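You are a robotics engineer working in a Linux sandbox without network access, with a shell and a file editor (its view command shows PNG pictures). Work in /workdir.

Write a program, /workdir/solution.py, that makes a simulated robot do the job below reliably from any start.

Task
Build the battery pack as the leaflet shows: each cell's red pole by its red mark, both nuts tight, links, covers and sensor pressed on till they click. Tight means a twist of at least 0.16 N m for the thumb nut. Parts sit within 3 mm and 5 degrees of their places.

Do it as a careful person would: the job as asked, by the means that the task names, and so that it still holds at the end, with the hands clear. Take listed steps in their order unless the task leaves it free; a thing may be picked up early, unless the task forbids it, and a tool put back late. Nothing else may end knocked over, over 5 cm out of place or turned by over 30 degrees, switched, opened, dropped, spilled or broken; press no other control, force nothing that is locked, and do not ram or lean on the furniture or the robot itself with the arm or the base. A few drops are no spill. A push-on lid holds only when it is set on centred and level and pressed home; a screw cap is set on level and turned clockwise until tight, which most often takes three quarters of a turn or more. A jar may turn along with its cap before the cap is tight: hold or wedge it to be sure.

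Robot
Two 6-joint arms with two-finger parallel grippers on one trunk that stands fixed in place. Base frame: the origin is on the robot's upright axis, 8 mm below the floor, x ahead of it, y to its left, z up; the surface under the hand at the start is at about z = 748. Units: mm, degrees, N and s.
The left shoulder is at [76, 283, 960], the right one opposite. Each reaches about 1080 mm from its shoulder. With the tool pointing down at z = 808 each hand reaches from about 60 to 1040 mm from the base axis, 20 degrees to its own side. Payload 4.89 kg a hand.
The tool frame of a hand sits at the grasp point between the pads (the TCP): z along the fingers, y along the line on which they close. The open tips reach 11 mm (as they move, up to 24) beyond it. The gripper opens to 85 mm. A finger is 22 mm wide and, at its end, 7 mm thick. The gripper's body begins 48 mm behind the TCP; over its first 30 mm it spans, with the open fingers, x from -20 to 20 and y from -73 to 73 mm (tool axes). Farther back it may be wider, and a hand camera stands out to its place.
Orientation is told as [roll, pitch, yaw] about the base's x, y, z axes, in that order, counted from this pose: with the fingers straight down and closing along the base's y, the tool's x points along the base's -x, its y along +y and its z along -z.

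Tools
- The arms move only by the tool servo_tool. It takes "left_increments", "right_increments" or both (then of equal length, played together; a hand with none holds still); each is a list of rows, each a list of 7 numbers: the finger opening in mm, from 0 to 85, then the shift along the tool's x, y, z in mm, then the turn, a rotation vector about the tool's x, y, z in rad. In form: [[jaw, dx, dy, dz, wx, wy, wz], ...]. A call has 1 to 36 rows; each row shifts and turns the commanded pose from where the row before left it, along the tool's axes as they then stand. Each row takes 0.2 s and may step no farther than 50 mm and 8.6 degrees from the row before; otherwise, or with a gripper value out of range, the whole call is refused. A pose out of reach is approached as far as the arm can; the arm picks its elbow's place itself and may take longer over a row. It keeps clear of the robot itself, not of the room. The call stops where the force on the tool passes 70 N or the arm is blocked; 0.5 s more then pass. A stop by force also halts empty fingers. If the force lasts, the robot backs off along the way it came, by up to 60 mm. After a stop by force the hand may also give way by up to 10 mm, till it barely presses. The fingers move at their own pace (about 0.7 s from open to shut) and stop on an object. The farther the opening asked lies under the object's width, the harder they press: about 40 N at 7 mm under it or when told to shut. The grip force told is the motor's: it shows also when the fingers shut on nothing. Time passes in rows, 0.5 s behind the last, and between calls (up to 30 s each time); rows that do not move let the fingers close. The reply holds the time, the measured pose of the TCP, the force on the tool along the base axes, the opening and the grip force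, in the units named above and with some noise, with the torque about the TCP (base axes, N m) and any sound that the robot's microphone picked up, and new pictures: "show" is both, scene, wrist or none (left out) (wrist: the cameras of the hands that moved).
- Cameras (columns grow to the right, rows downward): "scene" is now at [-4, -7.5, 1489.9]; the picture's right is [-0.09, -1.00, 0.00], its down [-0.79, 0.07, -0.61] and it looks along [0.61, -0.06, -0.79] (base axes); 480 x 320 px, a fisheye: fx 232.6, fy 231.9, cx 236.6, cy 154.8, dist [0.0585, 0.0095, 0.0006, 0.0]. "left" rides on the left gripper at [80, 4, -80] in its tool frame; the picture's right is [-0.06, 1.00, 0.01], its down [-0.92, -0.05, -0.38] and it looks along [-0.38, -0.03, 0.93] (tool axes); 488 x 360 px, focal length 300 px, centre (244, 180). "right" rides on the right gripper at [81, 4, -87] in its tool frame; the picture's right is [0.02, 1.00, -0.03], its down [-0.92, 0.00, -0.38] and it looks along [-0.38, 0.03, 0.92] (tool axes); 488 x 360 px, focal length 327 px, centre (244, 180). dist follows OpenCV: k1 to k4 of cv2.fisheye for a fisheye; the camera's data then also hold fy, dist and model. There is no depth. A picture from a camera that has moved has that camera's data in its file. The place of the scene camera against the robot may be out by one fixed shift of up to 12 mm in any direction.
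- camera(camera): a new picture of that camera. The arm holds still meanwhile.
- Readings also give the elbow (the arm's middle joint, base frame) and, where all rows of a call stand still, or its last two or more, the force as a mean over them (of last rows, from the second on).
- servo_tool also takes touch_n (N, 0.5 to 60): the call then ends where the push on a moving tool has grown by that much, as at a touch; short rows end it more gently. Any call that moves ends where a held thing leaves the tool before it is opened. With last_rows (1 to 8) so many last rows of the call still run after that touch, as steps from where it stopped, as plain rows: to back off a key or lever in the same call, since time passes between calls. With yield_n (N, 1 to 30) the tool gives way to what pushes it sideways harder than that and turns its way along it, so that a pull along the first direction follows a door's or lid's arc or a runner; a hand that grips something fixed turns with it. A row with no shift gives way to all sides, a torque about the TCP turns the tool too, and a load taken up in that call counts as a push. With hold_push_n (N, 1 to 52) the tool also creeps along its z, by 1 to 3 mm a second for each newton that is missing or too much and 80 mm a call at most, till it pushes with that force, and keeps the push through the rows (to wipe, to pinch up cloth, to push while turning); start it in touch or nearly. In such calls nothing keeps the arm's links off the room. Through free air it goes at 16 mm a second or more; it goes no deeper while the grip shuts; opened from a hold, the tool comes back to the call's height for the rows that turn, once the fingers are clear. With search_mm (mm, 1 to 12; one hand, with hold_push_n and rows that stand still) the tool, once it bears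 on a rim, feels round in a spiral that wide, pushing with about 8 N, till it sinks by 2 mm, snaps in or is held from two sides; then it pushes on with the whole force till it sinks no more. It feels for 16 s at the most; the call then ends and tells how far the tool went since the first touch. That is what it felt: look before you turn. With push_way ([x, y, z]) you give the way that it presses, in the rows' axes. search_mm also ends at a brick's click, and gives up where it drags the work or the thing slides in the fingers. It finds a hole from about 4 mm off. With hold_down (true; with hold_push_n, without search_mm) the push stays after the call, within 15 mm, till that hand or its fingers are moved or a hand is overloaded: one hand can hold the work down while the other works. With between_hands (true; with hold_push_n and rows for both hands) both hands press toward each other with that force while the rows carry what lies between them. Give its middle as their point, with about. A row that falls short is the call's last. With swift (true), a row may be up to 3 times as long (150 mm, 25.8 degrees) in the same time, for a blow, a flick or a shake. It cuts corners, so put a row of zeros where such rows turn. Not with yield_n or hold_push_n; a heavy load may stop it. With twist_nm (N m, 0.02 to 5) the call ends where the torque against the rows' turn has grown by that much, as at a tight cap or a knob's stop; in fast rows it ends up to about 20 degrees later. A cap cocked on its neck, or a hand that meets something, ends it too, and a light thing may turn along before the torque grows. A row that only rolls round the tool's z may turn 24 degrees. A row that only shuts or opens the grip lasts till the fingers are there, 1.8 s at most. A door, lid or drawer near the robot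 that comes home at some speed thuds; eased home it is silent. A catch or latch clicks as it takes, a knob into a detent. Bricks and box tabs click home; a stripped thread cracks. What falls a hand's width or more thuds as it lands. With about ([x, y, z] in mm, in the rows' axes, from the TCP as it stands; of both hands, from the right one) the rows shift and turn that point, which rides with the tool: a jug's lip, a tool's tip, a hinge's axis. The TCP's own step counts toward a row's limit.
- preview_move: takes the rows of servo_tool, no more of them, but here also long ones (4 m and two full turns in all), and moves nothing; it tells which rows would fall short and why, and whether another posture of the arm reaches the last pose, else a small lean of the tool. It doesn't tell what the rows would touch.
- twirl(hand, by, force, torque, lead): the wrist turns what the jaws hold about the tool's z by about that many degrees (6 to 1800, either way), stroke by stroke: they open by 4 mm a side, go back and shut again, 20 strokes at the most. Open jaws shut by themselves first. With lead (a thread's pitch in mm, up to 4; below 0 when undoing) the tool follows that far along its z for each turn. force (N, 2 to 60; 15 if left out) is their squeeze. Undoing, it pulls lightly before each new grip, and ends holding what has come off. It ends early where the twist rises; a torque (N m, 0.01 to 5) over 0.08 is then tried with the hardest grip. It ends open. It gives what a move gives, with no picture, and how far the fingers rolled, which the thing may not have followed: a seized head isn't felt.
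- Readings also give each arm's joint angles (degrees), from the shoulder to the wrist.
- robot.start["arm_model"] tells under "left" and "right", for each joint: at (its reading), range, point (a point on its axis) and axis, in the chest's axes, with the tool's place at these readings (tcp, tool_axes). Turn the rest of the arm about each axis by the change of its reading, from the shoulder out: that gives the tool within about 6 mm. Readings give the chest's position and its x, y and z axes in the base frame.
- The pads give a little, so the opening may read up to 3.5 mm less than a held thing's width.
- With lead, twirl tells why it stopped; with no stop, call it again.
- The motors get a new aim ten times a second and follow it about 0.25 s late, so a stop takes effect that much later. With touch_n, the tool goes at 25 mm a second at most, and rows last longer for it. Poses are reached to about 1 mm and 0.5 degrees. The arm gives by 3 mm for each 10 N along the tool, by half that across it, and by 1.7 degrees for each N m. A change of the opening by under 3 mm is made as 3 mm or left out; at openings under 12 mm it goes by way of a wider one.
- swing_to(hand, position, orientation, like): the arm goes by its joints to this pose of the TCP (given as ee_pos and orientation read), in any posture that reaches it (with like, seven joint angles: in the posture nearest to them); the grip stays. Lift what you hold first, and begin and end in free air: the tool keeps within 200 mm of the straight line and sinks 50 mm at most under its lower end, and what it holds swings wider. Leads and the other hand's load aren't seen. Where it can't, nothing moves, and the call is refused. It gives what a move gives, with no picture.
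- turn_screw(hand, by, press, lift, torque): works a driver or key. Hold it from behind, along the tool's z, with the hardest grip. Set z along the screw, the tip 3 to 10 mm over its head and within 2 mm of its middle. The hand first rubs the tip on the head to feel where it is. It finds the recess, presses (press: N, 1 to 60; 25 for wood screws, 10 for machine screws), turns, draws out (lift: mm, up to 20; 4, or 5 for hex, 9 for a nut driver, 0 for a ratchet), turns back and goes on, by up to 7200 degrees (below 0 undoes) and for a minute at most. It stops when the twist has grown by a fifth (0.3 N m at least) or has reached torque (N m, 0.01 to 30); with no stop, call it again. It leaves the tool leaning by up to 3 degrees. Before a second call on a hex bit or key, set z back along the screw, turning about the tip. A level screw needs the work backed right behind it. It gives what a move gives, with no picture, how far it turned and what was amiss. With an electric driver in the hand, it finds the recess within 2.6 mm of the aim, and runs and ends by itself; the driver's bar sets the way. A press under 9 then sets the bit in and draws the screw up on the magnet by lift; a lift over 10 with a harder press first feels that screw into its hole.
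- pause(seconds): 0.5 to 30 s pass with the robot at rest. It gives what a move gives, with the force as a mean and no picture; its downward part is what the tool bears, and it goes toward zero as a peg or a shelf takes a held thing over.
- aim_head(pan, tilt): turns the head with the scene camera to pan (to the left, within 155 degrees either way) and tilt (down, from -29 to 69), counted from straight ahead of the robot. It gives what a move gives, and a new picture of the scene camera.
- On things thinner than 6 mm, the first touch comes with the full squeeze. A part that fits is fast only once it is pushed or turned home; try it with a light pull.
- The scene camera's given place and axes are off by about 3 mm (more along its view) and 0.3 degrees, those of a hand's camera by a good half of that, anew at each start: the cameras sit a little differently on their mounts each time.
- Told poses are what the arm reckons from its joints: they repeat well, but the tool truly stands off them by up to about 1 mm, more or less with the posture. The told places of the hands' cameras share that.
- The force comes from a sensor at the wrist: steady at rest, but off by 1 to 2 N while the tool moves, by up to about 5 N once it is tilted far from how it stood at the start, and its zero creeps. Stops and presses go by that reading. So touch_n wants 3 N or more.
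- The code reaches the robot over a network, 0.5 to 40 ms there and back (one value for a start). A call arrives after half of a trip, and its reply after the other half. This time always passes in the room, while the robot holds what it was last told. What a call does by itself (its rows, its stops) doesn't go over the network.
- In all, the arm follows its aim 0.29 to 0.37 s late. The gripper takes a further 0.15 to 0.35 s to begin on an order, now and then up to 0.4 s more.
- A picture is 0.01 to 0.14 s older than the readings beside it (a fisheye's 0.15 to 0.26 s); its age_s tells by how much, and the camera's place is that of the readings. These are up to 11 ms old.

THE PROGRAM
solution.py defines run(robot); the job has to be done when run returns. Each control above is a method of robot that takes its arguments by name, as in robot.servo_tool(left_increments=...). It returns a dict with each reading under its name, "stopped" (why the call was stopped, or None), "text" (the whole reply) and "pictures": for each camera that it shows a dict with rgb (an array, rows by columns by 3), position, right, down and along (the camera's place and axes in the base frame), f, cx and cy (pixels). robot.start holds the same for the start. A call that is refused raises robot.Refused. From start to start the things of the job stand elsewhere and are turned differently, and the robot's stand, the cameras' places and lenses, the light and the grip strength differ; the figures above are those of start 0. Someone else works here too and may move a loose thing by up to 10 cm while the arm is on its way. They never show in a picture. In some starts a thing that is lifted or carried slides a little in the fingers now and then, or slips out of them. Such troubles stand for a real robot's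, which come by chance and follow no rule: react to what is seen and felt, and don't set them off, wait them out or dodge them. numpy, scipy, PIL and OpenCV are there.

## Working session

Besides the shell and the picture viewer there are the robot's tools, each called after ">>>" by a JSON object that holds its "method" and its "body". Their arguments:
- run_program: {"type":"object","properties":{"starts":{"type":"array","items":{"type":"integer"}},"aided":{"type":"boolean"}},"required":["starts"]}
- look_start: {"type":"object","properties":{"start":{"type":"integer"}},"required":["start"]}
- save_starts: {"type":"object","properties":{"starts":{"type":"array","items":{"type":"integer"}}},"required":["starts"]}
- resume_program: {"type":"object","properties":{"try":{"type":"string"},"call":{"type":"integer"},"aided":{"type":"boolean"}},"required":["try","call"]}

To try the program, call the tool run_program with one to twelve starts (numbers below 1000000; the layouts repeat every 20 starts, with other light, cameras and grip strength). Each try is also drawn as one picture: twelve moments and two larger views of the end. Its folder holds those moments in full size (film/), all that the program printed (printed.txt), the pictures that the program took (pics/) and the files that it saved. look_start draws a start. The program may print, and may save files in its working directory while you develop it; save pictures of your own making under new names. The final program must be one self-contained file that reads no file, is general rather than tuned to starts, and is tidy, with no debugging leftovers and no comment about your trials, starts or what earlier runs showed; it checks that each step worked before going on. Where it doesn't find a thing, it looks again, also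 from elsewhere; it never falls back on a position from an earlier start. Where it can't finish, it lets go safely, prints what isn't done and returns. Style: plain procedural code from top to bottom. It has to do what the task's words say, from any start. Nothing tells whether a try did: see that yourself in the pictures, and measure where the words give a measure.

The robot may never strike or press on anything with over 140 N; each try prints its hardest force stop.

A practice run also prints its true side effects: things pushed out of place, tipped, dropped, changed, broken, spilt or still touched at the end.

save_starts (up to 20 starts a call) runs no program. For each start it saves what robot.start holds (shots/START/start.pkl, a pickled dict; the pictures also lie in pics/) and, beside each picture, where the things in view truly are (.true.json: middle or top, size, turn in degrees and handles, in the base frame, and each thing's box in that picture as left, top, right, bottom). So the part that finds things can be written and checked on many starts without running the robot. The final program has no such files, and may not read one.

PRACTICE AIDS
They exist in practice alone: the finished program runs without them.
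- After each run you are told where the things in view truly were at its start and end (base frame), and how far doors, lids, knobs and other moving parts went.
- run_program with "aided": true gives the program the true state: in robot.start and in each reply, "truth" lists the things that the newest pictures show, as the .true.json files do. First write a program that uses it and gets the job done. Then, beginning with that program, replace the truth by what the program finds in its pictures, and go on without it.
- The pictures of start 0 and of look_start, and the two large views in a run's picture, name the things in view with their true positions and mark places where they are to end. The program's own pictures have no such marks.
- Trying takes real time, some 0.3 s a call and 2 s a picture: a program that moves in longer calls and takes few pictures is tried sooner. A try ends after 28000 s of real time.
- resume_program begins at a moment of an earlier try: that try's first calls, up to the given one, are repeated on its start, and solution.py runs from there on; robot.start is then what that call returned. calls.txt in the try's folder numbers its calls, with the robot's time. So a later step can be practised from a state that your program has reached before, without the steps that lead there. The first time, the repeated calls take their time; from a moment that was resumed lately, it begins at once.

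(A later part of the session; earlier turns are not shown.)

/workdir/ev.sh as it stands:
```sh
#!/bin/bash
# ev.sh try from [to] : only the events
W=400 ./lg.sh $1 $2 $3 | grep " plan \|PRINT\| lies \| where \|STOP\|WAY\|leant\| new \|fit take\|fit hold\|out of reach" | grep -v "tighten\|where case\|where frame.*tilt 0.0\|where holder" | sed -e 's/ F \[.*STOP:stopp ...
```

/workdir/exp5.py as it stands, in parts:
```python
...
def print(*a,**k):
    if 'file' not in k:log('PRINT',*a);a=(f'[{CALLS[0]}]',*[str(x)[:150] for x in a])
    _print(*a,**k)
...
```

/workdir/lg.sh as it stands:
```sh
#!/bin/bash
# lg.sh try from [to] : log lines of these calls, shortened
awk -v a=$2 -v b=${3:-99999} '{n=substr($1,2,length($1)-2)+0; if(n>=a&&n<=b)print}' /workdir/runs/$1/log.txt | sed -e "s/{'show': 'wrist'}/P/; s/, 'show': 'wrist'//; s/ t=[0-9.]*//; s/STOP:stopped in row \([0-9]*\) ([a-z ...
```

```bash
cd /workdir && cat src/65_survey* src/80_handle* src/85_search*
```

```text
# ---------------------------------------------------------------- getting to know the workplace

STATIONS = [((330, 250, 750), (680, 0)), ((300, 70, 720), (620, 420)), ((420, 160, 770), (800, 250)),
            ((440, 300, 690), (520, 480)), ((500, 45, 730), (450, 250)), ((560, 220, 680), (800, 450)),
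            ((620, 110, 650), (850, 50)), ((660, 270, 590), (560, 330)), ((730, 50, 560), (700, 420)),
            ((790, 180, 490), (850, 220))]


def begin(robot):
    nothing = cKDTree(np.zeros((0, 3)))
    STATE.update(robot=robot, table=745.0, scale=1.0, middle=0.0, side_room=530.0, safe_level=0.0,
                 parts=[], tall=nothing, low=nothing, margin=TALL_MARGINS[0], working=None, clicked=False, failed=[])
    STATE["steps"] = leaflet_steps()
    for hand in HANDS:
        STATE[hand] = {"arm": arm_dimensions(robot.start, hand), "jaw": 85, "mount_error": np.eye(4), "load": None}
    note(robot.start)
    for hand in HANDS:
        side = STATE[hand]
        side["aim"], side["mount"] = side["pose"], inverse(side["pose"]) @ side["view"]["told"]
    play({hand: straight(STATE[hand]["aim"], raised(STATE[hand]["aim"], STATE["table"] + 420 - STATE[hand]["aim"][2, 3]))
          for hand in HANDS})
    for hand in HANDS:
        park(hand)


def survey(offset=0):
    """Pictures of the whole table from high up, each from another place."""
    views = []
    for hand, sign in zip(HANDS, (1, -1)):
        for eye, target in STATIONS:
            views += look_from(hand, [np.multiply(eye, (1, sign, 1)) + (-offset - back, 0, STATE["table"]) for back in (0, 40, 80)],
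                               (target[0], sign * target[1] + STATE["middle"], STATE["table"] + 100))
        STATE[hand]["table_colour"] = table_colour([view for view in views if view["hand"] == hand])
    return views


def fit_camera_seat(hand, views, doubt, reaches):
    """Finds how the camera truly sits on its hand from pictures of the case."""
    case = STATE["case"]
    case["pose"], on_edge = fit_edges("case", case["pose"], [view for view in views if view["hand"] == hand], doubt,
                                      STATE["parts"][1:], reaches=reaches, scale_doubt=0.01, mount_doubt=2.0)
    STATE["table"] = case["pose"][2, 3]
    return on_edge


def take_stock():
    """Finds the case, the parts and whatever else stands on the table."""
    for offset in (0, 30, 60):
        views = survey(offset)
        pose, on_edge = find_case(views)
        if on_edge > SEEN:
            break
    else:
        raise Trouble("the case is not to be seen")
    STATE["case"] = {"kind": "case", "pose": pose, "fitted": True}
    STATE.update(parts=[STATE["case"]], middle=pose[1, 3], side_room=680.0)
    for hand in HANDS:
        fit_camera_seat(hand, views, (2, 2, 2, 0, 0, 1), (3, 2))
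    tall, low = tall_things(views), low_things(views)
    for kind, count in KIT.items():
        if kind not in ("cell", "barrier"):
            chart_room(tall, low)
        found = new_parts(kind, views, *WORK_AREA)[:count]
        STATE["parts"] += found + [{"kind": "rack", "pose": moved_to(part["pose"], [*centre_of(part)[:2], STATE["table"]])}
                                   for part in found if kind == "barrier"]
    chart_room(tall, low)
    STATE["bench"] = cv2.convexHull(np.array([centre_of(part)[:2] for part in STATE["parts"]], np.float32))


def calibrate(hand):
    middle, yaw = apply(STATE["case"]["pose"], (0, 0, 50)), heading(STATE["case"]["pose"][:, 0])
    ways = [(yaw + turn, slant) for turn, slant in ((-90, 25), (-90, 50), (0, 25), (90, 25), (90, 50), (180, 25))]
    views = look_round(hand, middle, 220, sorted(ways, key=lambda way: way[0] % 360))
    fit_camera_seat(hand, views, (3, 3, 3, 0, 0, 1), (7, 4, 2.5, 2))


# ---------------------------------------------------------------- taking and putting

SEEN, CLEAR = 0.35, 0.6
NUT_TORQUE = 0.28
ENTRY = {"barrier": 35, "cell": 74, "frame": 16.4, "nut": 7, "link": 10.3, "sensor": 7, "red cover": 10.3, "black cover": 10.3}


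def go(hand, goal, pace=20.0, **options):
    """A straight move that ends at rest."""
    return play({hand: straight(STATE[hand]["aim"], goal, pace) + [goal] * 2}, **options)


def go_exactly(hand, goal):
    """Steers by the measured pose till the hand is as near as its steps allow."""
    side = STATE[hand]
    for _ in range(4):
        if go(hand, goal, 6)["stopped"]:
            raise Trouble(f"the {hand} hand met something")
        if np.linalg.norm((side["pose"] - goal)[:2, 3]) < 0.45 and apart(side["pose"], goal)[1] < 0.4:
            break
        trim_aim(hand)


def stay(hand, rows=2, **options):
    return play({hand: [STATE[hand]["aim"]] * rows}, **options)


def set_jaws(hand, opening):
    STATE[hand]["jaw"] = float(np.clip(opening, 0, 85))
    stay(hand)


def look_at(point, distance, ways):
    """Pictures of a point, by the hand that is better placed for it."""
    views = []
    for hand in sorted(HANDS, key=lambda hand: bother(hand, point)):
        if len(views) < min(2, len(ways)):
            views += look_round(hand, point, distance, ways)
    if not views:
        raise Trouble("no camera gets a view of the place")
    return views


def inspect(part):
    """Looks closely at a part, from more sides when in doubt; gives the share of its outline that was seen."""
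    kind, guess, views = part["kind"], dict(part), []
    way = heading(resting_frame(part)[0][:, 0]) + 45 * (kind in LAID_IN)
    distance, slant = (200, 32) if kind in LAID_IN else (170, 45)
    for turn in (0, 90, 45):
        middle = centre_of(guess)
        views = views[-2:] + look_at(middle, distance, [(way + turn, slant), (way + turn + 180, slant)])
        pose, on_edge, lead = (*where_expected(part, views), 1) if part["sure"] else (part["pose"], -1, 0)
        colours = [close_likeness(kind, other, views) for other in (pose, *turned_over(kind, pose))]
        if colours[0] < max(colours) - 0.25:
            on_edge = -1
        if on_edge < CLEAR:
            other = how_it_lies(kind, middle, views, all_but(part))
            pose, on_edge, lead = other if other[1] > on_edge + 0.1 else (pose, on_edge, lead)
        guess["pose"] = pose
        in_view = np.linalg.norm(centre_of(guess) - middle) < 30
        if on_edge < 0.15 or in_view and (turn or on_edge > CLEAR and lead > 0.2):
            break
    if on_edge > SEEN:
        part.update(pose=pose, sure=True)
    return on_edge


def grip_fits(hand):
    side = STATE[hand]
    return max(0.5, side["width"] - 4.5) < side["opening"] < side["span"] + 2.5


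def check_grip(hand):
    if not grip_fits(hand):
        raise Trouble(f"the fingers stand {STATE[hand]['opening']:.1f} mm apart, which does not fit the part")


def take(part, plan):
    """Brings the fingers round the part, after a last look, and shuts them."""
    hand, kind = plan["hand"], part["kind"]
    side, grip = STATE[hand], inverse(part["pose"]) @ plan["pose"]
    depth = tip_reach(plan["width"]) - apply(inverse(grip), corners_of(kind))[:, 2].min()
    thickness = resting_frame(part)[1][2]
    flat = thickness < 4 and centre_of(part)[2] < STATE["table"] + 4.5
    take_turn(hand)
    ready_fingers(hand, plan["width"] + 7 if flat else plan["opening"])
    travel(hand, plan["pose"] @ shift(z=-depth - 20), show="wrist")
    pose, on_edge = fit_edges(kind, part["pose"], [side["view"]], (0.5, 0.5, 0.1, 0, 0, 0.3), all_but(part), reaches=(3.5, 2))
    STATE["failed"].append(plan["pose"])
    if on_edge < 0.25:
        raise Trouble("it is not where it was")
    part["pose"] = pose
    go(hand, raised(pose @ grip, -2.5 * flat), 4 - 2 * flat, touch_n=4)
    if side["pose"][2, 3] - (pose @ grip)[2, 3] > np.clip(thickness / 3, 2, 3.5):
        go(hand, side["aim"] @ shift(z=-30))
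        raise Trouble("the fingers met something on their way to it")
    set_jaws(hand, plan["width"] - 3 if plan["on_socket"] else 0)
    miss = change_of(inverse(side["pose"]) @ pose @ grip)
    side.update(load=part, hold=stepped(miss * (1, 0, 1, 0, 1, 0)) @ plan["hold"], width=plan["width"], span=plan["span"],
                places=[pose, plan["goal"]])
    check_grip(hand)
    STATE["failed"].pop()


def lift(hand, height):
    side = STATE[hand]
    stopped = go(hand, raised(side["aim"], height), 5, touch_n=9 if side["load"]["kind"] in LAID_IN else 5)["stopped"]
    check_grip(hand)
    if stopped:
        STATE["failed"].append(side["pose"])
        let_go(hand)
        raise Trouble("it does not come free")


def measure_hold(hand):
    """Finds in the newest picture how far the part has slid down between the fingers; tells whether it is seen there."""
    side = STATE[hand]
    part, pose, fits = side["load"], side["pose"] @ side["hold"], []
    check_grip(hand)
    tools = side["pose"], side["places"][0] @ inverse(side["hold"])
    for pitch in {10 * round(heading(-tool[2, 2::-2]) / 10) for tool in tools}:
        pads = side["pose"] @ shift(z=15) @ spin(y=pitch)
        for slide in (0, 3, 6, 9, 12):
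            fitted, on_edge = fit_edges(part["kind"], shift(*pads[:3, 2] * slide) @ pose, [side["view"]],
                                        (0.3, 0.5, 3, 0.1, 0.6, 0.3), axes=pads, reaches=(6, 3, 2))
            fits.append((on_edge - 0.005 * slide, fitted))
    on_edge, fitted = max(fits, key=lambda fit: fit[0])
    part["pose"] = fitted if on_edge > 0.2 else pose
    side["hold"] = inverse(side["pose"]) @ part["pose"]
    return on_edge > 0.2


def move_base(base, pose):
    """Notes where a base truly stands, with all that is fitted to it."""
    change = pose @ inverse(base["pose"])
    for part in STATE["parts"]:
        if part is base or part.get("fitted") and base.get("fitted"):
            part["pose"] = change @ part["pose"]


def measure_base(hand, base):
    """Looks at the thing that is to take a part, and round about if it has gone."""
    for _ in range(3):
        middle, way = centre_of(base), heading(base["pose"][:, 0])
        views = look_round(hand, middle, 240 if base is STATE["case"] else 200, [(way + 20, 24), (way + 200, 24)])
        pose, on_edge = where_expected(base, views) if views else (None, 0)
        if on_edge > 0.4:
            return move_base(base, pose)
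        views = look_at(middle, 400, [(way + turn, 25) for turn in range(45, 360, 90)])
        spots = level_grid(middle - 120, middle + 121, 10, 0).reshape(-1, 3)
        poses = np.concatenate([turned_copies([base["pose"]], middle_of(base["kind"]), spot, 12) for spot in spots])
        move_base(base, best_pose(base["kind"], poses, views, (6, 6, 0, 0, 0, 6), 10)[0])
    raise Trouble(f"the {base['kind']} is not to be seen")


def gap_left(hand, goal):
    """How far the held part is above its goal."""
    return (STATE[hand]["pose"] @ STATE[hand]["hold"])[2, 3] - goal[2, 3]


def entered_below(kind):
    """The height over its seat under which a part is known to have found the way in."""
    return ENTRY[kind] * STATE["scale"] * (1.3 if kind == "nut" else 0.55)


def insert(hand, base, seat):
    """Lowers the held part into its seat on the base, feeling for the way in if it meets the rim."""
    side = STATE[hand]
    kind = side["load"]["kind"]
    entry = ENTRY[kind] * STATE["scale"]
    travel(hand, raised(base["pose"] @ seat, max(entry, 15) + 20) @ inverse(side["hold"]), show="wrist")
    if not measure_hold(hand):
        raise Trouble("it sits askew in the fingers")
    if kind not in ("cell", "frame"):
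        pose, on_edge = fit_edges(base["kind"], base["pose"], [side["view"]], (0.5, 0.5, 0.1, 0, 0, 0.3), all_but(base), reaches=(3, 2))
        move_base(base, pose if on_edge > 0.65 else base["pose"])
    goal = base["pose"] @ seat
    for aside, search in ((0, 2), (0.8, 3), (-0.8, 4)):
        home = goal @ shift(x=aside) @ inverse(side["hold"])
        go_exactly(hand, raised(home, entry + 5))
        for feeling in (False, True):
            if feeling:
                stay(hand, 4, hold_push_n=10, search_mm=search, push_way=(-side["aim"][2, :3]).tolist())
                home = raised(side["pose"], -gap_left(hand, goal))
            go(hand, raised(home, -5), 1.5, touch_n=4)
            check_grip(hand)
            if gap_left(hand, goal) > entered_below(kind):
                stay(hand, show="wrist")
                measure_hold(hand)
            if gap_left(hand, goal) < entered_below(kind) or STATE["clicked"]:
                return
    side["load"]["misfit"] = bool(SHAPES[kind].get("sockets"))
    raise Trouble("it does not go into its seat")


def set_down(hand, goal):
    """Lowers the held part onto the table."""
    side = STATE[hand]
    travel(hand, raised(goal, 30) @ inverse(side["hold"]), show="wrist")
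    measure_hold(hand)
    home = goal @ inverse(side["hold"])
    if not go(hand, raised(home, 7), 4, touch_n=4)["stopped"]:
        go(hand, raised(home, -5), 1, touch_n=3)


def let_go(hand):
    side = STATE[hand]
    side["load"]["pose"] = side["pose"] @ side["hold"]
    set_jaws(hand, side["span"] + 8)
    side["load"] = None
    go(hand, side["aim"] @ shift(z=-55), 12, show="wrist")


def bear_down(hand, forces):
    """Presses down harder and harder till the click comes."""
    for force in forces:
        if not STATE["clicked"]:
            go(hand, raised(STATE[hand]["pose"], -4 - 0.55 * force), 1.2, touch_n=force)


def press_home(part, forces):
    """Presses on the part with the shut fingers."""
    top = apply(part["pose"], 2 * middle_of(part["kind"]))
    frame = moved_to(STATE["case"]["pose"], top + tip_reach(0) * UP)
    poses = [frame @ spin(z=yaw) @ DOWNWARD for yaw in range(0, 360, 180 if part["kind"] == "link" else 90)]
    costs = np.array([strain(hand, poses, 0, [part], 3) + bother(hand, top)
                      + [0.02 * apart(pose, STATE[hand]["aim"])[1] for pose in poses] for hand in HANDS])
    hand, pose = HANDS[costs.min(1).argmin()], poses[costs.min(0).argmin()]
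    take_turn(hand)
    ready_fingers(hand, 0)
    travel(hand, raised(pose, 25))
    go(hand, raised(pose, -3), 1.5, touch_n=4)
    bear_down(hand, forces)
    go(hand, raised(pose, 50), 12)


def roll_to(hand, roll, pace, **options):
    """Turns the hand about the tool's axis; tells whether the twist rose."""
    start = STATE[hand]["aim"]
    turn = roll - posture(hand, start)["roll"]
    path = [start @ spin(z=angle) for angle in np.linspace(0, turn, int(abs(turn) / pace) + 2)[1:]]
    return "torque" in (play({hand: path}, **options)["stopped"] or "")


def turn_tight(hand):
    """Turns the seated nut slowly with the hardest grip, pressing down so that the pack stays; tells whether it is tight."""
    side = STATE[hand]
    set_jaws(hand, side["width"] + 6)
    unloaded = side["twist"]
    set_jaws(hand, 0)
    check_grip(hand)
    stay(hand, 10, hold_push_n=15)
    missing = float(np.clip(NUT_TORQUE - (unloaded - side["twist"]), 0.15, 0.5))
    tight = roll_to(hand, posture(hand, side["aim"])["roll"] + 20, 0.6, twist_nm=missing, hold_push_n=15)
    tight = tight or unloaded - side["twist"] > 0.75 * NUT_TORQUE
    stay(hand, 6, hold_push_n=2)
    return tight


def tighten(hand, seat):
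    """Runs the held nut down its stud stroke by stroke, then turns it tight slowly while pressing the pack down."""
    side = STATE[hand]
    centred = moved_to(seat @ DOWNWARD, [*seat[:2, 3], side["pose"][2, 3]])
    rolls, now = np.arange(-150, 131, 10), posture(hand, side["pose"])["roll"]
    blocked = rolls[strain(hand, [with_roll(hand, centred, roll) for roll in rolls], 34, [side["load"]], 4) > 30]
    first = max([-150, *blocked[blocked < now - 5] + 15])
    last = min([first + 210, 130, *blocked[blocked > now + 5] - 35])
    lowest, turned = (seat @ inverse(side["hold"]))[2, 3], 0
    for _ in range(40):
        now = posture(hand, side["aim"])["roll"]
        set_jaws(hand, side["width"] - 5 if turned < 2400 else 0)
        if roll_to(hand, max(last, now + 20), 6, twist_nm=0.09, hold_push_n=4) and turn_tight(hand):
            return True
        check_grip(hand)
        turned += posture(hand, side["aim"])["roll"] - now
        if turned > 3600:
            break
        set_jaws(hand, side["width"] + 10)
        roll_to(hand, first, 22)
        go(hand, with_roll(hand, moved_to(centred, [*seat[:2, 3], max(lowest, side["pose"][2, 3])]), first))
        trim_aim(hand)
    return False


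# ---------------------------------------------------------------- looking again

def find_again(part):
    """Looks for a part that is not where it was: near by, in a wider circle, then on the whole table."""
    kind, middle, repeats, checked = part["kind"], np.r_[centre_of(part)[:2], STATE["table"] + 30], STATE["searches"], []
    STATE["parts"] = all_but(part)
    try:
        for reach, enough in ((170, CLEAR), (320, 0.48), (900, SEEN)):
            ways = [(azimuth + reach + 30 * repeats, 25 + 8 * repeats) for azimuth in range(0, 360, 90)]
            views = look_at(middle, 200 + reach, ways) if reach < 900 else survey(20 + 20 * repeats)
            low, high = np.maximum(middle[:2] - reach, WORK_AREA[0]), np.minimum(middle[:2] + reach, WORK_AREA[1])
            for found in [None, *new_parts(kind, views, low, high, fallen=True)[:3]]:
                if found and found["score"] > 0.5 and all(np.linalg.norm(centre_of(found) - centre_of(other)) > 15 for other in checked):
                    found["score"] = inspect(found)
                    checked.append(found)
                if any(other["score"] > enough for other in checked):
                    return part.update(max(checked, key=lambda other: other["score"]))
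    finally:
        STATE["parts"].append(part)
    STATE["searches"] += 1
    raise Trouble("it is not to be seen")
```

```bash
cd /workdir && cat src/10_motion* && cat exp5.py
```

```text
"""Builds the battery pack: barriers, cells, top frame, nuts, links, sensor and covers.

Lengths are in mm and angles in degrees. A pose is a 4 x 4 matrix in the base frame.
"""
import cv2
import numpy as np
from scipy import ndimage
from scipy.spatial import cKDTree
from scipy.spatial.transform import Rotation

HANDS = ("left", "right")
UP = np.array([0.0, 0.0, 1.0])
DOWNWARD = np.diag([-1.0, 1.0, -1.0, 1.0])
TABLE_TINT = np.array([1.04, 1.04, 0.92])
STEP_NOISE = np.array([0.4, 0.4, 0.4, 0.2, 0.2, 0.2])
STATE = {}


class Trouble(Exception):
    """A step did not work out; the text says what was seen or felt."""


# ---------------------------------------------------------------- poses

def shift(x=0.0, y=0.0, z=0.0):
    pose = np.eye(4)
    pose[:3, 3] = x, y, z
    return pose


def spin(x=0.0, y=0.0, z=0.0):
    """The turn by a rotation vector."""
    pose = np.eye(4)
    pose[:3, :3] = cv2.Rodrigues(np.radians([x, y, z]))[0]
    return pose


def inverse(pose):
    return np.linalg.inv(pose)


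def apply(pose, points):
    return np.asarray(points, float) @ pose[:3, :3].T + pose[:3, 3]


def turn_of(pose):
    return Rotation.from_matrix(pose[:3, :3]).as_rotvec(degrees=True)


def unit(vectors):
    vectors = np.asarray(vectors, float)
    return vectors / np.maximum(np.linalg.norm(vectors, axis=-1, keepdims=True), 1e-9)


def heading(vector):
    return float(np.degrees(np.arctan2(vector[1], vector[0])))


def angle_between(first, second):
    return float(np.degrees(np.arccos(np.clip(unit(first) @ unit(second), -1, 1))))


def apart(first, second):
    """Distance and angle between two poses."""
    step = inverse(first) @ second
    return float(np.linalg.norm(step[:3, 3])), float(np.linalg.norm(turn_of(step)))


def stepped(change):
    """The pose for three shifts and a rotation vector."""
    return shift(*change[:3]) @ spin(*change[3:6])


def change_of(pose):
    return np.r_[pose[:3, 3], turn_of(pose)]


def raised(pose, height):
    return shift(z=height) @ pose


def moved_to(pose, position):
    result = pose.copy()
    result[:3, 3] = position
    return result


# ---------------------------------------------------------------- the arms

def arm_dimensions(start, hand):
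    model = start["arm_model"][hand]
    points, across = np.array(model["point"]), np.array(model["axis"][1])
    flat = points - np.outer(points @ across, across)
    return {"base": points[0] + start["chest position"],
            "upper": np.linalg.norm(flat[3] - flat[0]),
            "fore": np.linalg.norm(flat[4] - flat[3]),
            "side": (points[6] - points[0]) @ across,
            "wrist": abs((points[6] - points[5]) @ model["axis"][5]),
            "tool": abs((model["tcp"] - points[5]) @ model["axis"][6])}


def posture(hand, pose):
    """Where elbow and wrist stand for a tool pose, and the slack left before a joint's limit."""
    arm = STATE[hand]["arm"]
    along = pose[:3, 2]
    head = pose[:3, 3] - arm["tool"] * along
    out = head - arm["base"]
    azimuth = np.arctan2(out[1], out[0]) - np.arcsin(np.clip(arm["side"] / np.hypot(*out[:2]), -1, 1))
    ahead = np.array([np.cos(azimuth), np.sin(azimuth), 0.0])
    across = np.array([-ahead[1], ahead[0], 0.0])
    link = unit(np.cross(along, across))
    knuckle = head - arm["wrist"] * link
    wrist = knuckle - arm["side"] * across
    far, high = (wrist - arm["base"]) @ ahead, wrist[2] - arm["base"][2]
    span = np.hypot(far, high)
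    bend = (span ** 2 + arm["upper"] ** 2 - arm["fore"] ** 2) / (2 * span * arm["upper"])
    rise = np.arctan2(high, far) + np.arccos(np.clip(bend, -1, 1))
    elbow = arm["base"] + arm["upper"] * (np.cos(rise) * ahead + np.sin(rise) * UP)
    roll = float(np.degrees(np.arctan2(link @ pose[:3, 1], -link @ pose[:3, 0])))
    slack = min(arm["upper"] + arm["fore"] - 5 - span, far - 190, 4 * (164 - abs(roll)),
                4 * (62 - abs(angle_between(along, across) - 90)))
    return {"joints": np.array([elbow, wrist, knuckle, head]), "roll": roll, "slack": slack}


def with_roll(hand, pose, roll):
    return pose @ spin(z=roll - posture(hand, pose)["roll"])


def tip_reach(opening):
    """How far the finger tips stand beyond the grasp point."""
    return float(np.interp(opening, [0, 6, 15, 25, 35, 45, 55, 70, 85],
                           [24.0, 24.0, 24.0, 23.6, 22.8, 21.5, 19.6, 16.0, 10.7]))


def note(reply):
    """Keeps the readings, sounds and pictures of a reply."""
    STATE["clicked"] |= any(sound in str(reply.get("heard")) for sound in ("snap", "click"))
    for hand in HANDS:
        side = STATE[hand]
        if hand + "_ee_pos" in reply:
            pose = shift(*reply[hand + "_ee_pos"])
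            pose[:3, :3] = Rotation.from_euler("xyz", reply[hand + "_orientation"], degrees=True).as_matrix()
            side["pose"] = pose @ DOWNWARD
            side["opening"] = reply[hand + "_grip_width"]
            side["twist"] = reply[hand + "_wrist_torque"][2]
        if hand in reply.get("pictures", {}):
            side["view"] = make_view(hand, reply["pictures"][hand])
    return reply


def play(paths, **options):
    """Leads each hand through its list of poses and keeps track of the commanded pose."""
    count = max(len(path) for path in paths.values())
    show = options.pop("show", None)
    for first in range(0, count, 36):
        rows = {}
        for hand, path in paths.items():
            side = STATE[hand]
            rows[hand + "_increments"] = []
            for index in range(first, min(first + 36, count)):
                step = inverse(side["aim"]) @ path[min(index, len(path) - 1)]
                move, turn = np.round(step[:3, 3], 1), np.round(np.radians(turn_of(step)), 3)
                rows[hand + "_increments"].append(np.r_[side["jaw"], move, turn].tolist())
                side["aim"] = side["aim"] @ shift(*move) @ spin(*np.degrees(turn))
        if show and first + 36 >= count:
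            options["show"] = show
        try:
            reply = note(STATE["robot"].servo_tool(**rows, **options))
        except STATE["robot"].Refused as refusal:
            for hand in paths:
                STATE[hand]["aim"] = STATE[hand]["pose"]
            raise Trouble(f"a move was refused: {refusal}")
        if reply["stopped"]:
            break
    for hand in paths:
        side = STATE[hand]
        if reply["stopped"] or "hold_push_n" in options or "out of reach" in reply["text"]:
            side["aim"] = side["pose"]
    return reply


def trim_aim(hand):
    """In free air: draws the reckoned commanded pose toward the measured one, which moves in coarse steps."""
    side = STATE[hand]
    miss = change_of(inverse(side["aim"]) @ side["pose"])
    side["aim"] = side["aim"] @ stepped(miss - np.clip(0.6 * miss, -STEP_NOISE, STEP_NOISE))


def straight(start, goal, pace=40.0):
    """Poses along a straight line, at most pace mm apart."""
    distance, angle = apart(start, goal)
    count = int(max(1, np.ceil(distance / pace), np.ceil(angle / 8)))
    turn = turn_of(inverse(start) @ goal)
    return [moved_to(start @ spin(*turn * share), start[:3, 3] + share * (goal[:3, 3] - start[:3, 3]))
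            for share in np.arange(1, count + 1) / count]


def sweep(hand, start, goal, pace=40.0):
    """Like straight, but the wrist turns the way round that its last joint allows."""
    first, last = posture(hand, start)["roll"], posture(hand, goal)["roll"]
    lean = unit(np.cross(start[:3, 2], goal[:3, 2])) * angle_between(start[:3, 2], goal[:3, 2])
    distance = np.linalg.norm(goal[:3, 3] - start[:3, 3])
    count = int(max(1, np.ceil(distance / pace), np.ceil(np.hypot(last - first, np.linalg.norm(lean)) / 7)))
    path = [start]
    for share in np.arange(1, count + 1) / count:
        pose = moved_to(spin(*lean * share) @ start, start[:3, 3] + share * (goal[:3, 3] - start[:3, 3]))
        path += straight(path[-1], with_roll(hand, pose, first + share * (last - first)), pace + 1)
    return path[1:]


_run=run;_advance=advance
def advance(step,base):
    snapshot(step['kind']);return _advance(step,base)
_print=print
def print(*a,**k):
    if 'file' not in k:log('PRINT',*a);a=(f'[{CALLS[0]}]',*[str(x)[:150] for x in a])
    _print(*a,**k)
def run(robot):
    robot=Spy(robot)
    try:
        if RESUME:restore(robot,*RESUME);build();wind_up()
        else:_run(robot)
    except Trouble as e: print(e)
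    finally: finish()
```

```bash
cd /workdir && ls runs | tail -10; ./ev.sh 031_start3 440 | cut -c1-170 | head -70
```

```text
030_start8
030_start9
031_start0
031_start1
031_start13
031_start3
031_start4
031_start5
031_start6
031_start8
[443] fit hold sensor 0.88 at [708.11 69.74 785.91]
[449] where sensor 0.90 at [707.34 69.62 750.81] yaw 169.7 tilt 0.2
[449] plan sensor right lean 0 fuss 0 cost 10 frame [585.63 110.25 822.3 ]
[454] fit take sensor 0.87 at [707.33 69.11 750.82] yaw 169.7 tilt 0.2
[458] insert>travel>follow r 36 P [646.1,89.9,994.8] STOP 19 (right hand): the held thing left the tool; the commanded pose is now
[458] PRINT sensor: the right hand met something on its way
[463] NOWAY right [ 723.37 70.67 1019.4 ] [ 584.34 187.75 1005.28]
[465] new sensor [621 175 741]1.49 [622 174 749]1.33
[466] NOWAY right [640.37 107.56 824.39] [583.08 222.35 831.35]
[466] NOWAY right [640.37 107.56 824.39] [580.22 261.08 877.31]
[468] lies sensor 0.91 lead 0.08 at [629.05 177.35 745.11] z axis [-0.88 -0.47 0. ]
[470] NOWAY right [625.89 134.78 803.66] [568.67 213.86 831.76]
[470] NOWAY right [625.89 134.78 803.66] [575.33 252.14 883.91]
[470] NOWAY right [625.89 134.78 803.66] [550.65 239.82 880.47]
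[471] lies sensor 0.82 lead 0.06 at [629.06 177.52 745.24] z axis [-0.89 -0.47 -0. ]
[471] plan sensor right lean 45 fuss 0 cost 2122 holder [707.57 69.79 750.61]
[471] PRINT sensor: no hand gets at it
[475] where sensor 0.87 at [629.04 177.49 745.22] yaw 118.3 tilt 90.0
[475] plan sensor right lean 45 fuss 0 cost 2127 holder [707.57 69.79 750.61]
[475] plan sensor right lean 45 fuss 0 cost 2127 holder [707.57 69.79 750.61]
[475] plan sensor right lean 45 fuss 0 cost 2127 holder [707.57 69.79 750.61]
[475] PRINT sensor: no hand gets at it
[479] where sensor 0.92 at [628.88 177.41 745.24] yaw 118.3 tilt 90.0
[479] plan sensor right lean 45 fuss 0 cost 2127 holder [707.57 69.79 750.61]
[479] plan sensor right lean 45 fuss 0 cost 2127 holder [707.57 69.79 750.61]
[479] plan sensor right lean 45 fuss 0 cost 2127 holder [707.57 69.79 750.61]
[479] plan sensor right lean 45 fuss 0 cost 2127 holder [707.57 69.79 750.61]
[479] plan sensor right lean 45 fuss 0 cost 2127 holder [707.57 69.79 750.61]
[479] PRINT sensor: no hand gets at it
[483] where sensor 0.90 at [629.1 177.33 745.13] yaw 118.4 tilt 90.0
[483] plan sensor right lean 45 fuss 0 cost 2127 holder [707.57 69.79 750.61]
[483] plan sensor right lean 45 fuss 0 cost 2127 holder [707.57 69.79 750.61]
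[483] plan sensor right lean 45 fuss 0 cost 2127 holder [707.57 69.79 750.61]
[483] plan sensor right lean 45 fuss 0 cost 2127 holder [707.57 69.79 750.61]
[483] plan sensor right lean 45 fuss 0 cost 2127 holder [707.57 69.79 750.61]
[483] PRINT sensor: no hand gets at it
[487] where sensor 0.90 at [629.17 177.3 745.37] yaw 118.5 tilt 90.0
[487] plan sensor right lean 45 fuss 0 cost 2128 holder [707.57 69.79 750.61]
[487] plan sensor right lean 45 fuss 0 cost 2128 holder [707.57 69.79 750.61]
[487] plan sensor right lean 45 fuss 0 cost 2128 holder [707.57 69.79 750.61]
[487] plan sensor right lean 45 fuss 0 cost 2128 holder [707.57 69.79 750.61]
[487] plan sensor right lean 45 fuss 0 cost 2128 holder [707.57 69.79 750.61]
[487] PRINT sensor: no hand gets at it
[491] where sensor 0.92 at [628.85 177.26 745.21] yaw 118.2 tilt 90.0
[491] plan sensor right lean 45 fuss 0 cost 2125 holder [707.57 69.79 750.61]
[491] plan sensor right lean 45 fuss 0 cost 2125 holder [707.57 69.79 750.61]
[491] plan sensor right lean 45 fuss 0 cost 2125 holder [707.57 69.79 750.61]
[491] plan sensor right lean 45 fuss 0 cost 2125 holder [707.57 69.79 750.61]
[491] plan sensor right lean 45 fuss 0 cost 2125 holder [707.57 69.79 750.61]
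[491] PRINT sensor: no hand gets at it
[495] where sensor 0.90 at [628.97 177.43 745.13] yaw 118.5 tilt 90.0
[495] plan sensor right lean 45 fuss 0 cost 2127 holder [707.57 69.79 750.61]
[495] plan sensor right lean 45 fuss 0 cost 2127 holder [707.57 69.79 750.61]
[495] plan sensor right lean 45 fuss 0 cost 2127 holder [707.57 69.79 750.61]
[495] plan sensor right lean 45 fuss 0 cost 2127 holder [707.57 69.79 750.61]
[495] plan sensor right lean 45 fuss 0 cost 2127 holder [707.57 69.79 750.61]
[495] PRINT sensor: no hand gets at it
[499] where sensor 0.89 at [629. 177.09 745.41] yaw 118.2 tilt 90.0
[499] plan sensor right lean 45 fuss 0 cost 2126 holder [707.57 69.79 750.61]
[499] plan sensor right lean 45 fuss 0 cost 2126 holder [707.57 69.79 750.61]
[499] plan sensor right lean 45 fuss 0 cost 2126 holder [707.57 69.79 750.61]
[499] plan sensor right lean 45 fuss 0 cost 2126 holder [707.57 69.79 750.61]
[499] plan sensor right lean 14 fuss 45 cost 141 table [448.04 57.31 744.88]
[500] TIGHTWAY right room 8 -18 -18 [621.87 160.86 795.74]
[502] fit take sensor 0.00 at [629. 177.09 745.41] yaw 118.2 tilt 90.0
[502] PRINT sensor: it is not where it was
[503] TIGHTWAY right room -7 -7 30 [621.85 160.99 855.74]
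[506] where sensor 0.91 at [629.02 177.42 744.99] yaw 118.2 tilt 90.0
[506] plan sensor right lean 45 fuss 0 cost 2171 holder [707.57 69.79 750.61]
[506] plan sensor right lean 45 fuss 0 cost 2171 holder [707.57 69.79 750.61]
```

```bash
cd /workdir && cat ev.sh lg.sh; cat mock.py
```

```text
#!/bin/bash
# ev.sh try from [to] : only the events
W=400 ./lg.sh $1 $2 $3 | grep " plan \|PRINT\| lies \| where \|STOP\|WAY\|leant\| new \|fit take\|fit hold\|out of reach" | grep -v "tighten\|where case\|where frame.*tilt 0.0\|where holder" | sed -e 's/ F \[.*STOP:stopped in row/ STOP/; s/ moved \[[^]]*\]\( \[[^]]*\]\)\?//; s/on_edge //' | cut -c1-${W:-130}
#!/bin/bash
# lg.sh try from [to] : log lines of these calls, shortened
awk -v a=$2 -v b=${3:-99999} '{n=substr($1,2,length($1)-2)+0; if(n>=a&&n<=b)print}' /workdir/runs/$1/log.txt | sed -e "s/{'show': 'wrist'}/P/; s/, 'show': 'wrist'//; s/ t=[0-9.]*//; s/STOP:stopped in row \([0-9]*\) ([a-z]* hand): the force on the tool changed.*/TOUCH \1/; s/  */ /g; s/, /,/g" | cut -c1-${W:-230}
"mock.py TRY CALL : runs build() of the harness build on a kinematic stand-in (no physics, fits stubbed) from a snapshot"
import sys,glob,base64,os,numpy as np
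D=f'/tmp/m{os.getpid()}';os.mkdir(D);os.chdir(D);G={}
exec(compile(''.join(open(f).read() for f in sorted(glob.glob('/workdir/src/*.py'))),'src','exec'),G)
S=G['STATE']
G['fit_edges']=lambda kind,pose,*a,**k:(pose,.9)
G['how_it_lies']=lambda kind,middle,views,others:(min(S['parts'],key=lambda p:np.linalg.norm(G['centre_of'](p)-middle))['pose'],.9,1)
exec(open('/workdir/harness.py').read(),G)
class R:
    Refused=KeyError;w=0;tw=0
    def reply(s,show=False):
        r={'text':'','stopped':None,'pictures':{}}
        for h in G['HANDS']:
            p=s.p[h];r.update({h+'_ee_pos':p[:3,3].round(1).tolist(),h+'_orientation':G['Rotation'].from_matrix((p@G['DOWNWARD'])[:3,:3]).as_euler('xyz',degrees=True),h+'_grip_width':s.j[h],h+'_wrist_torque':[0,0,0]})
            c=p@s.m[h]
            if show:r['pictures'][h]=dict(rgb=np.zeros((36,48,3),np.uint8),position=c[:3,3],right=c[:3,0],down=c[:3,1],along=c[:3,2],f=30,cx=24,cy=18)
        return r
    def servo_tool(s,show=None,**k):
        for h in G['HANDS']:
            for row in k.get(h+'_increments',[])[:-7 if k.get('touch_n')==3 else 99]:
                assert np.linalg.norm(row[1:4])<=50 and np.degrees(np.linalg.norm(row[4:]))<=(24 if not any(row[1:6]) else 8.6) and 0<=row[0]<=85,row
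                s.p[h]=s.p[h]@G['shift'](*row[1:4])@G['spin'](*np.degrees(row[4:]));s.j[h]=max(row[0],s.w)
                assert G['posture'](h,s.p[h])['slack']>-8,G['posture'](h,s.p[h])
        r=s.reply(show)
        if k.get('touch_n',0)>20:r['heard']='snap'
        if 'twist_nm' in k:s.tw+=1;r['stopped']='torque' if s.tw%5 in(4,0) else None
        return r
import pickle,zlib
b=open(f'/workdir/runs/{sys.argv[1]}/state{sys.argv[2]}.bin','rb').read();Z=pickle.loads(zlib.decompress(b))
r=R();r.p={h:Z[h]['aim'] for h in G['HANDS']};r.j={h:85 for h in r.p};r.m={h:Z[h]['mount'] for h in r.p};r.start=r.reply(True)
mp=G['make_plan']
def plan(*a):
    p=mp(*a);r.w=p.get('width',0);return p
G['make_plan']=plan
S['margin']=12;S['safe_level']=0;G['restore'](G['Spy'](r),base64.b64encode(b),0);G['build']();print('calls',G['CALLS']);os.system("grep ' plan' log.txt | sed 's/.*plan //; s/ \\[.*//; s/lean //; s/cost //' | tr '\\n' ';'")
os.system('echo; grep WAY log.txt | head -12')
```

```bash
cd /workdir && ls runs/031_start3/pics | grep -E "^0?50[0-9]" ; python - <<'E'
from PIL import Image
import glob
fs=sorted(glob.glob('/workdir/runs/031_start3/pics/*.png'))
print(len(fs),fs[-30:])
E
```

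```text
503_left.json
503_left.png
507_left.json
507_left.png
508_left.json
508_left.png
509_left.json
509_left.png
203 ['/workdir/runs/031_start3/pics/529_right.png', '/workdir/runs/031_start3/pics/531_right.png', '/workdir/runs/031_start3/pics/532_right.png', '/workdir/runs/031_start3/pics/534_right.png', '/workdir/runs/031_start3/pics/536_right.png', '/workdir/runs/031_start3/pics/539_right.png', '/workdir/runs/031_start3/pics/541_right.png', '/workdir/runs/031_start3/pics/543_right.png', '/workdir/runs/031_start3/pics/545_right.png', '/workdir/runs/031_start3/pics/547_right.png', '/workdir/runs/031_start3/pics/549_right.png', '/workdir/runs/031_start3/pics/552_right.png', '/workdir/runs/031_start3/pics/554_right.png', '/workdir/runs/031_start3/pics/556_right.png', '/workdir/runs/031_start3/pics/558_right.png', '/workdir/runs/031_start3/pics/560_right.png', '/workdir/runs/031_start3/pics/562_right.png', '/workdir/runs/031_start3/pics/566_right.png', '/workdir/runs/031_start3/pics/568_right.png', '/workdir/runs/031_start3/pics/570_right.png', '/workdir/runs/031_start3/pics/573_right.png', '/workdir/runs/031_start3/pics/575_right.png', '/workdir/runs/031_start3/pics/577_right.png', '/workdir/runs/031_start3/pics/580_right.png', '/workdir/runs/031_start3/pics/582_right.png', '/workdir/runs/031_start3/pics/585_right.png', '/workdir/runs/031_start3/pics/588_right.png', '/workdir/runs/031_start3/pics/590_right.png', '/workdir/runs/031_start3/pics/592_right.png', '/workdir/runs/031_start3/pics/595_right.png']
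```

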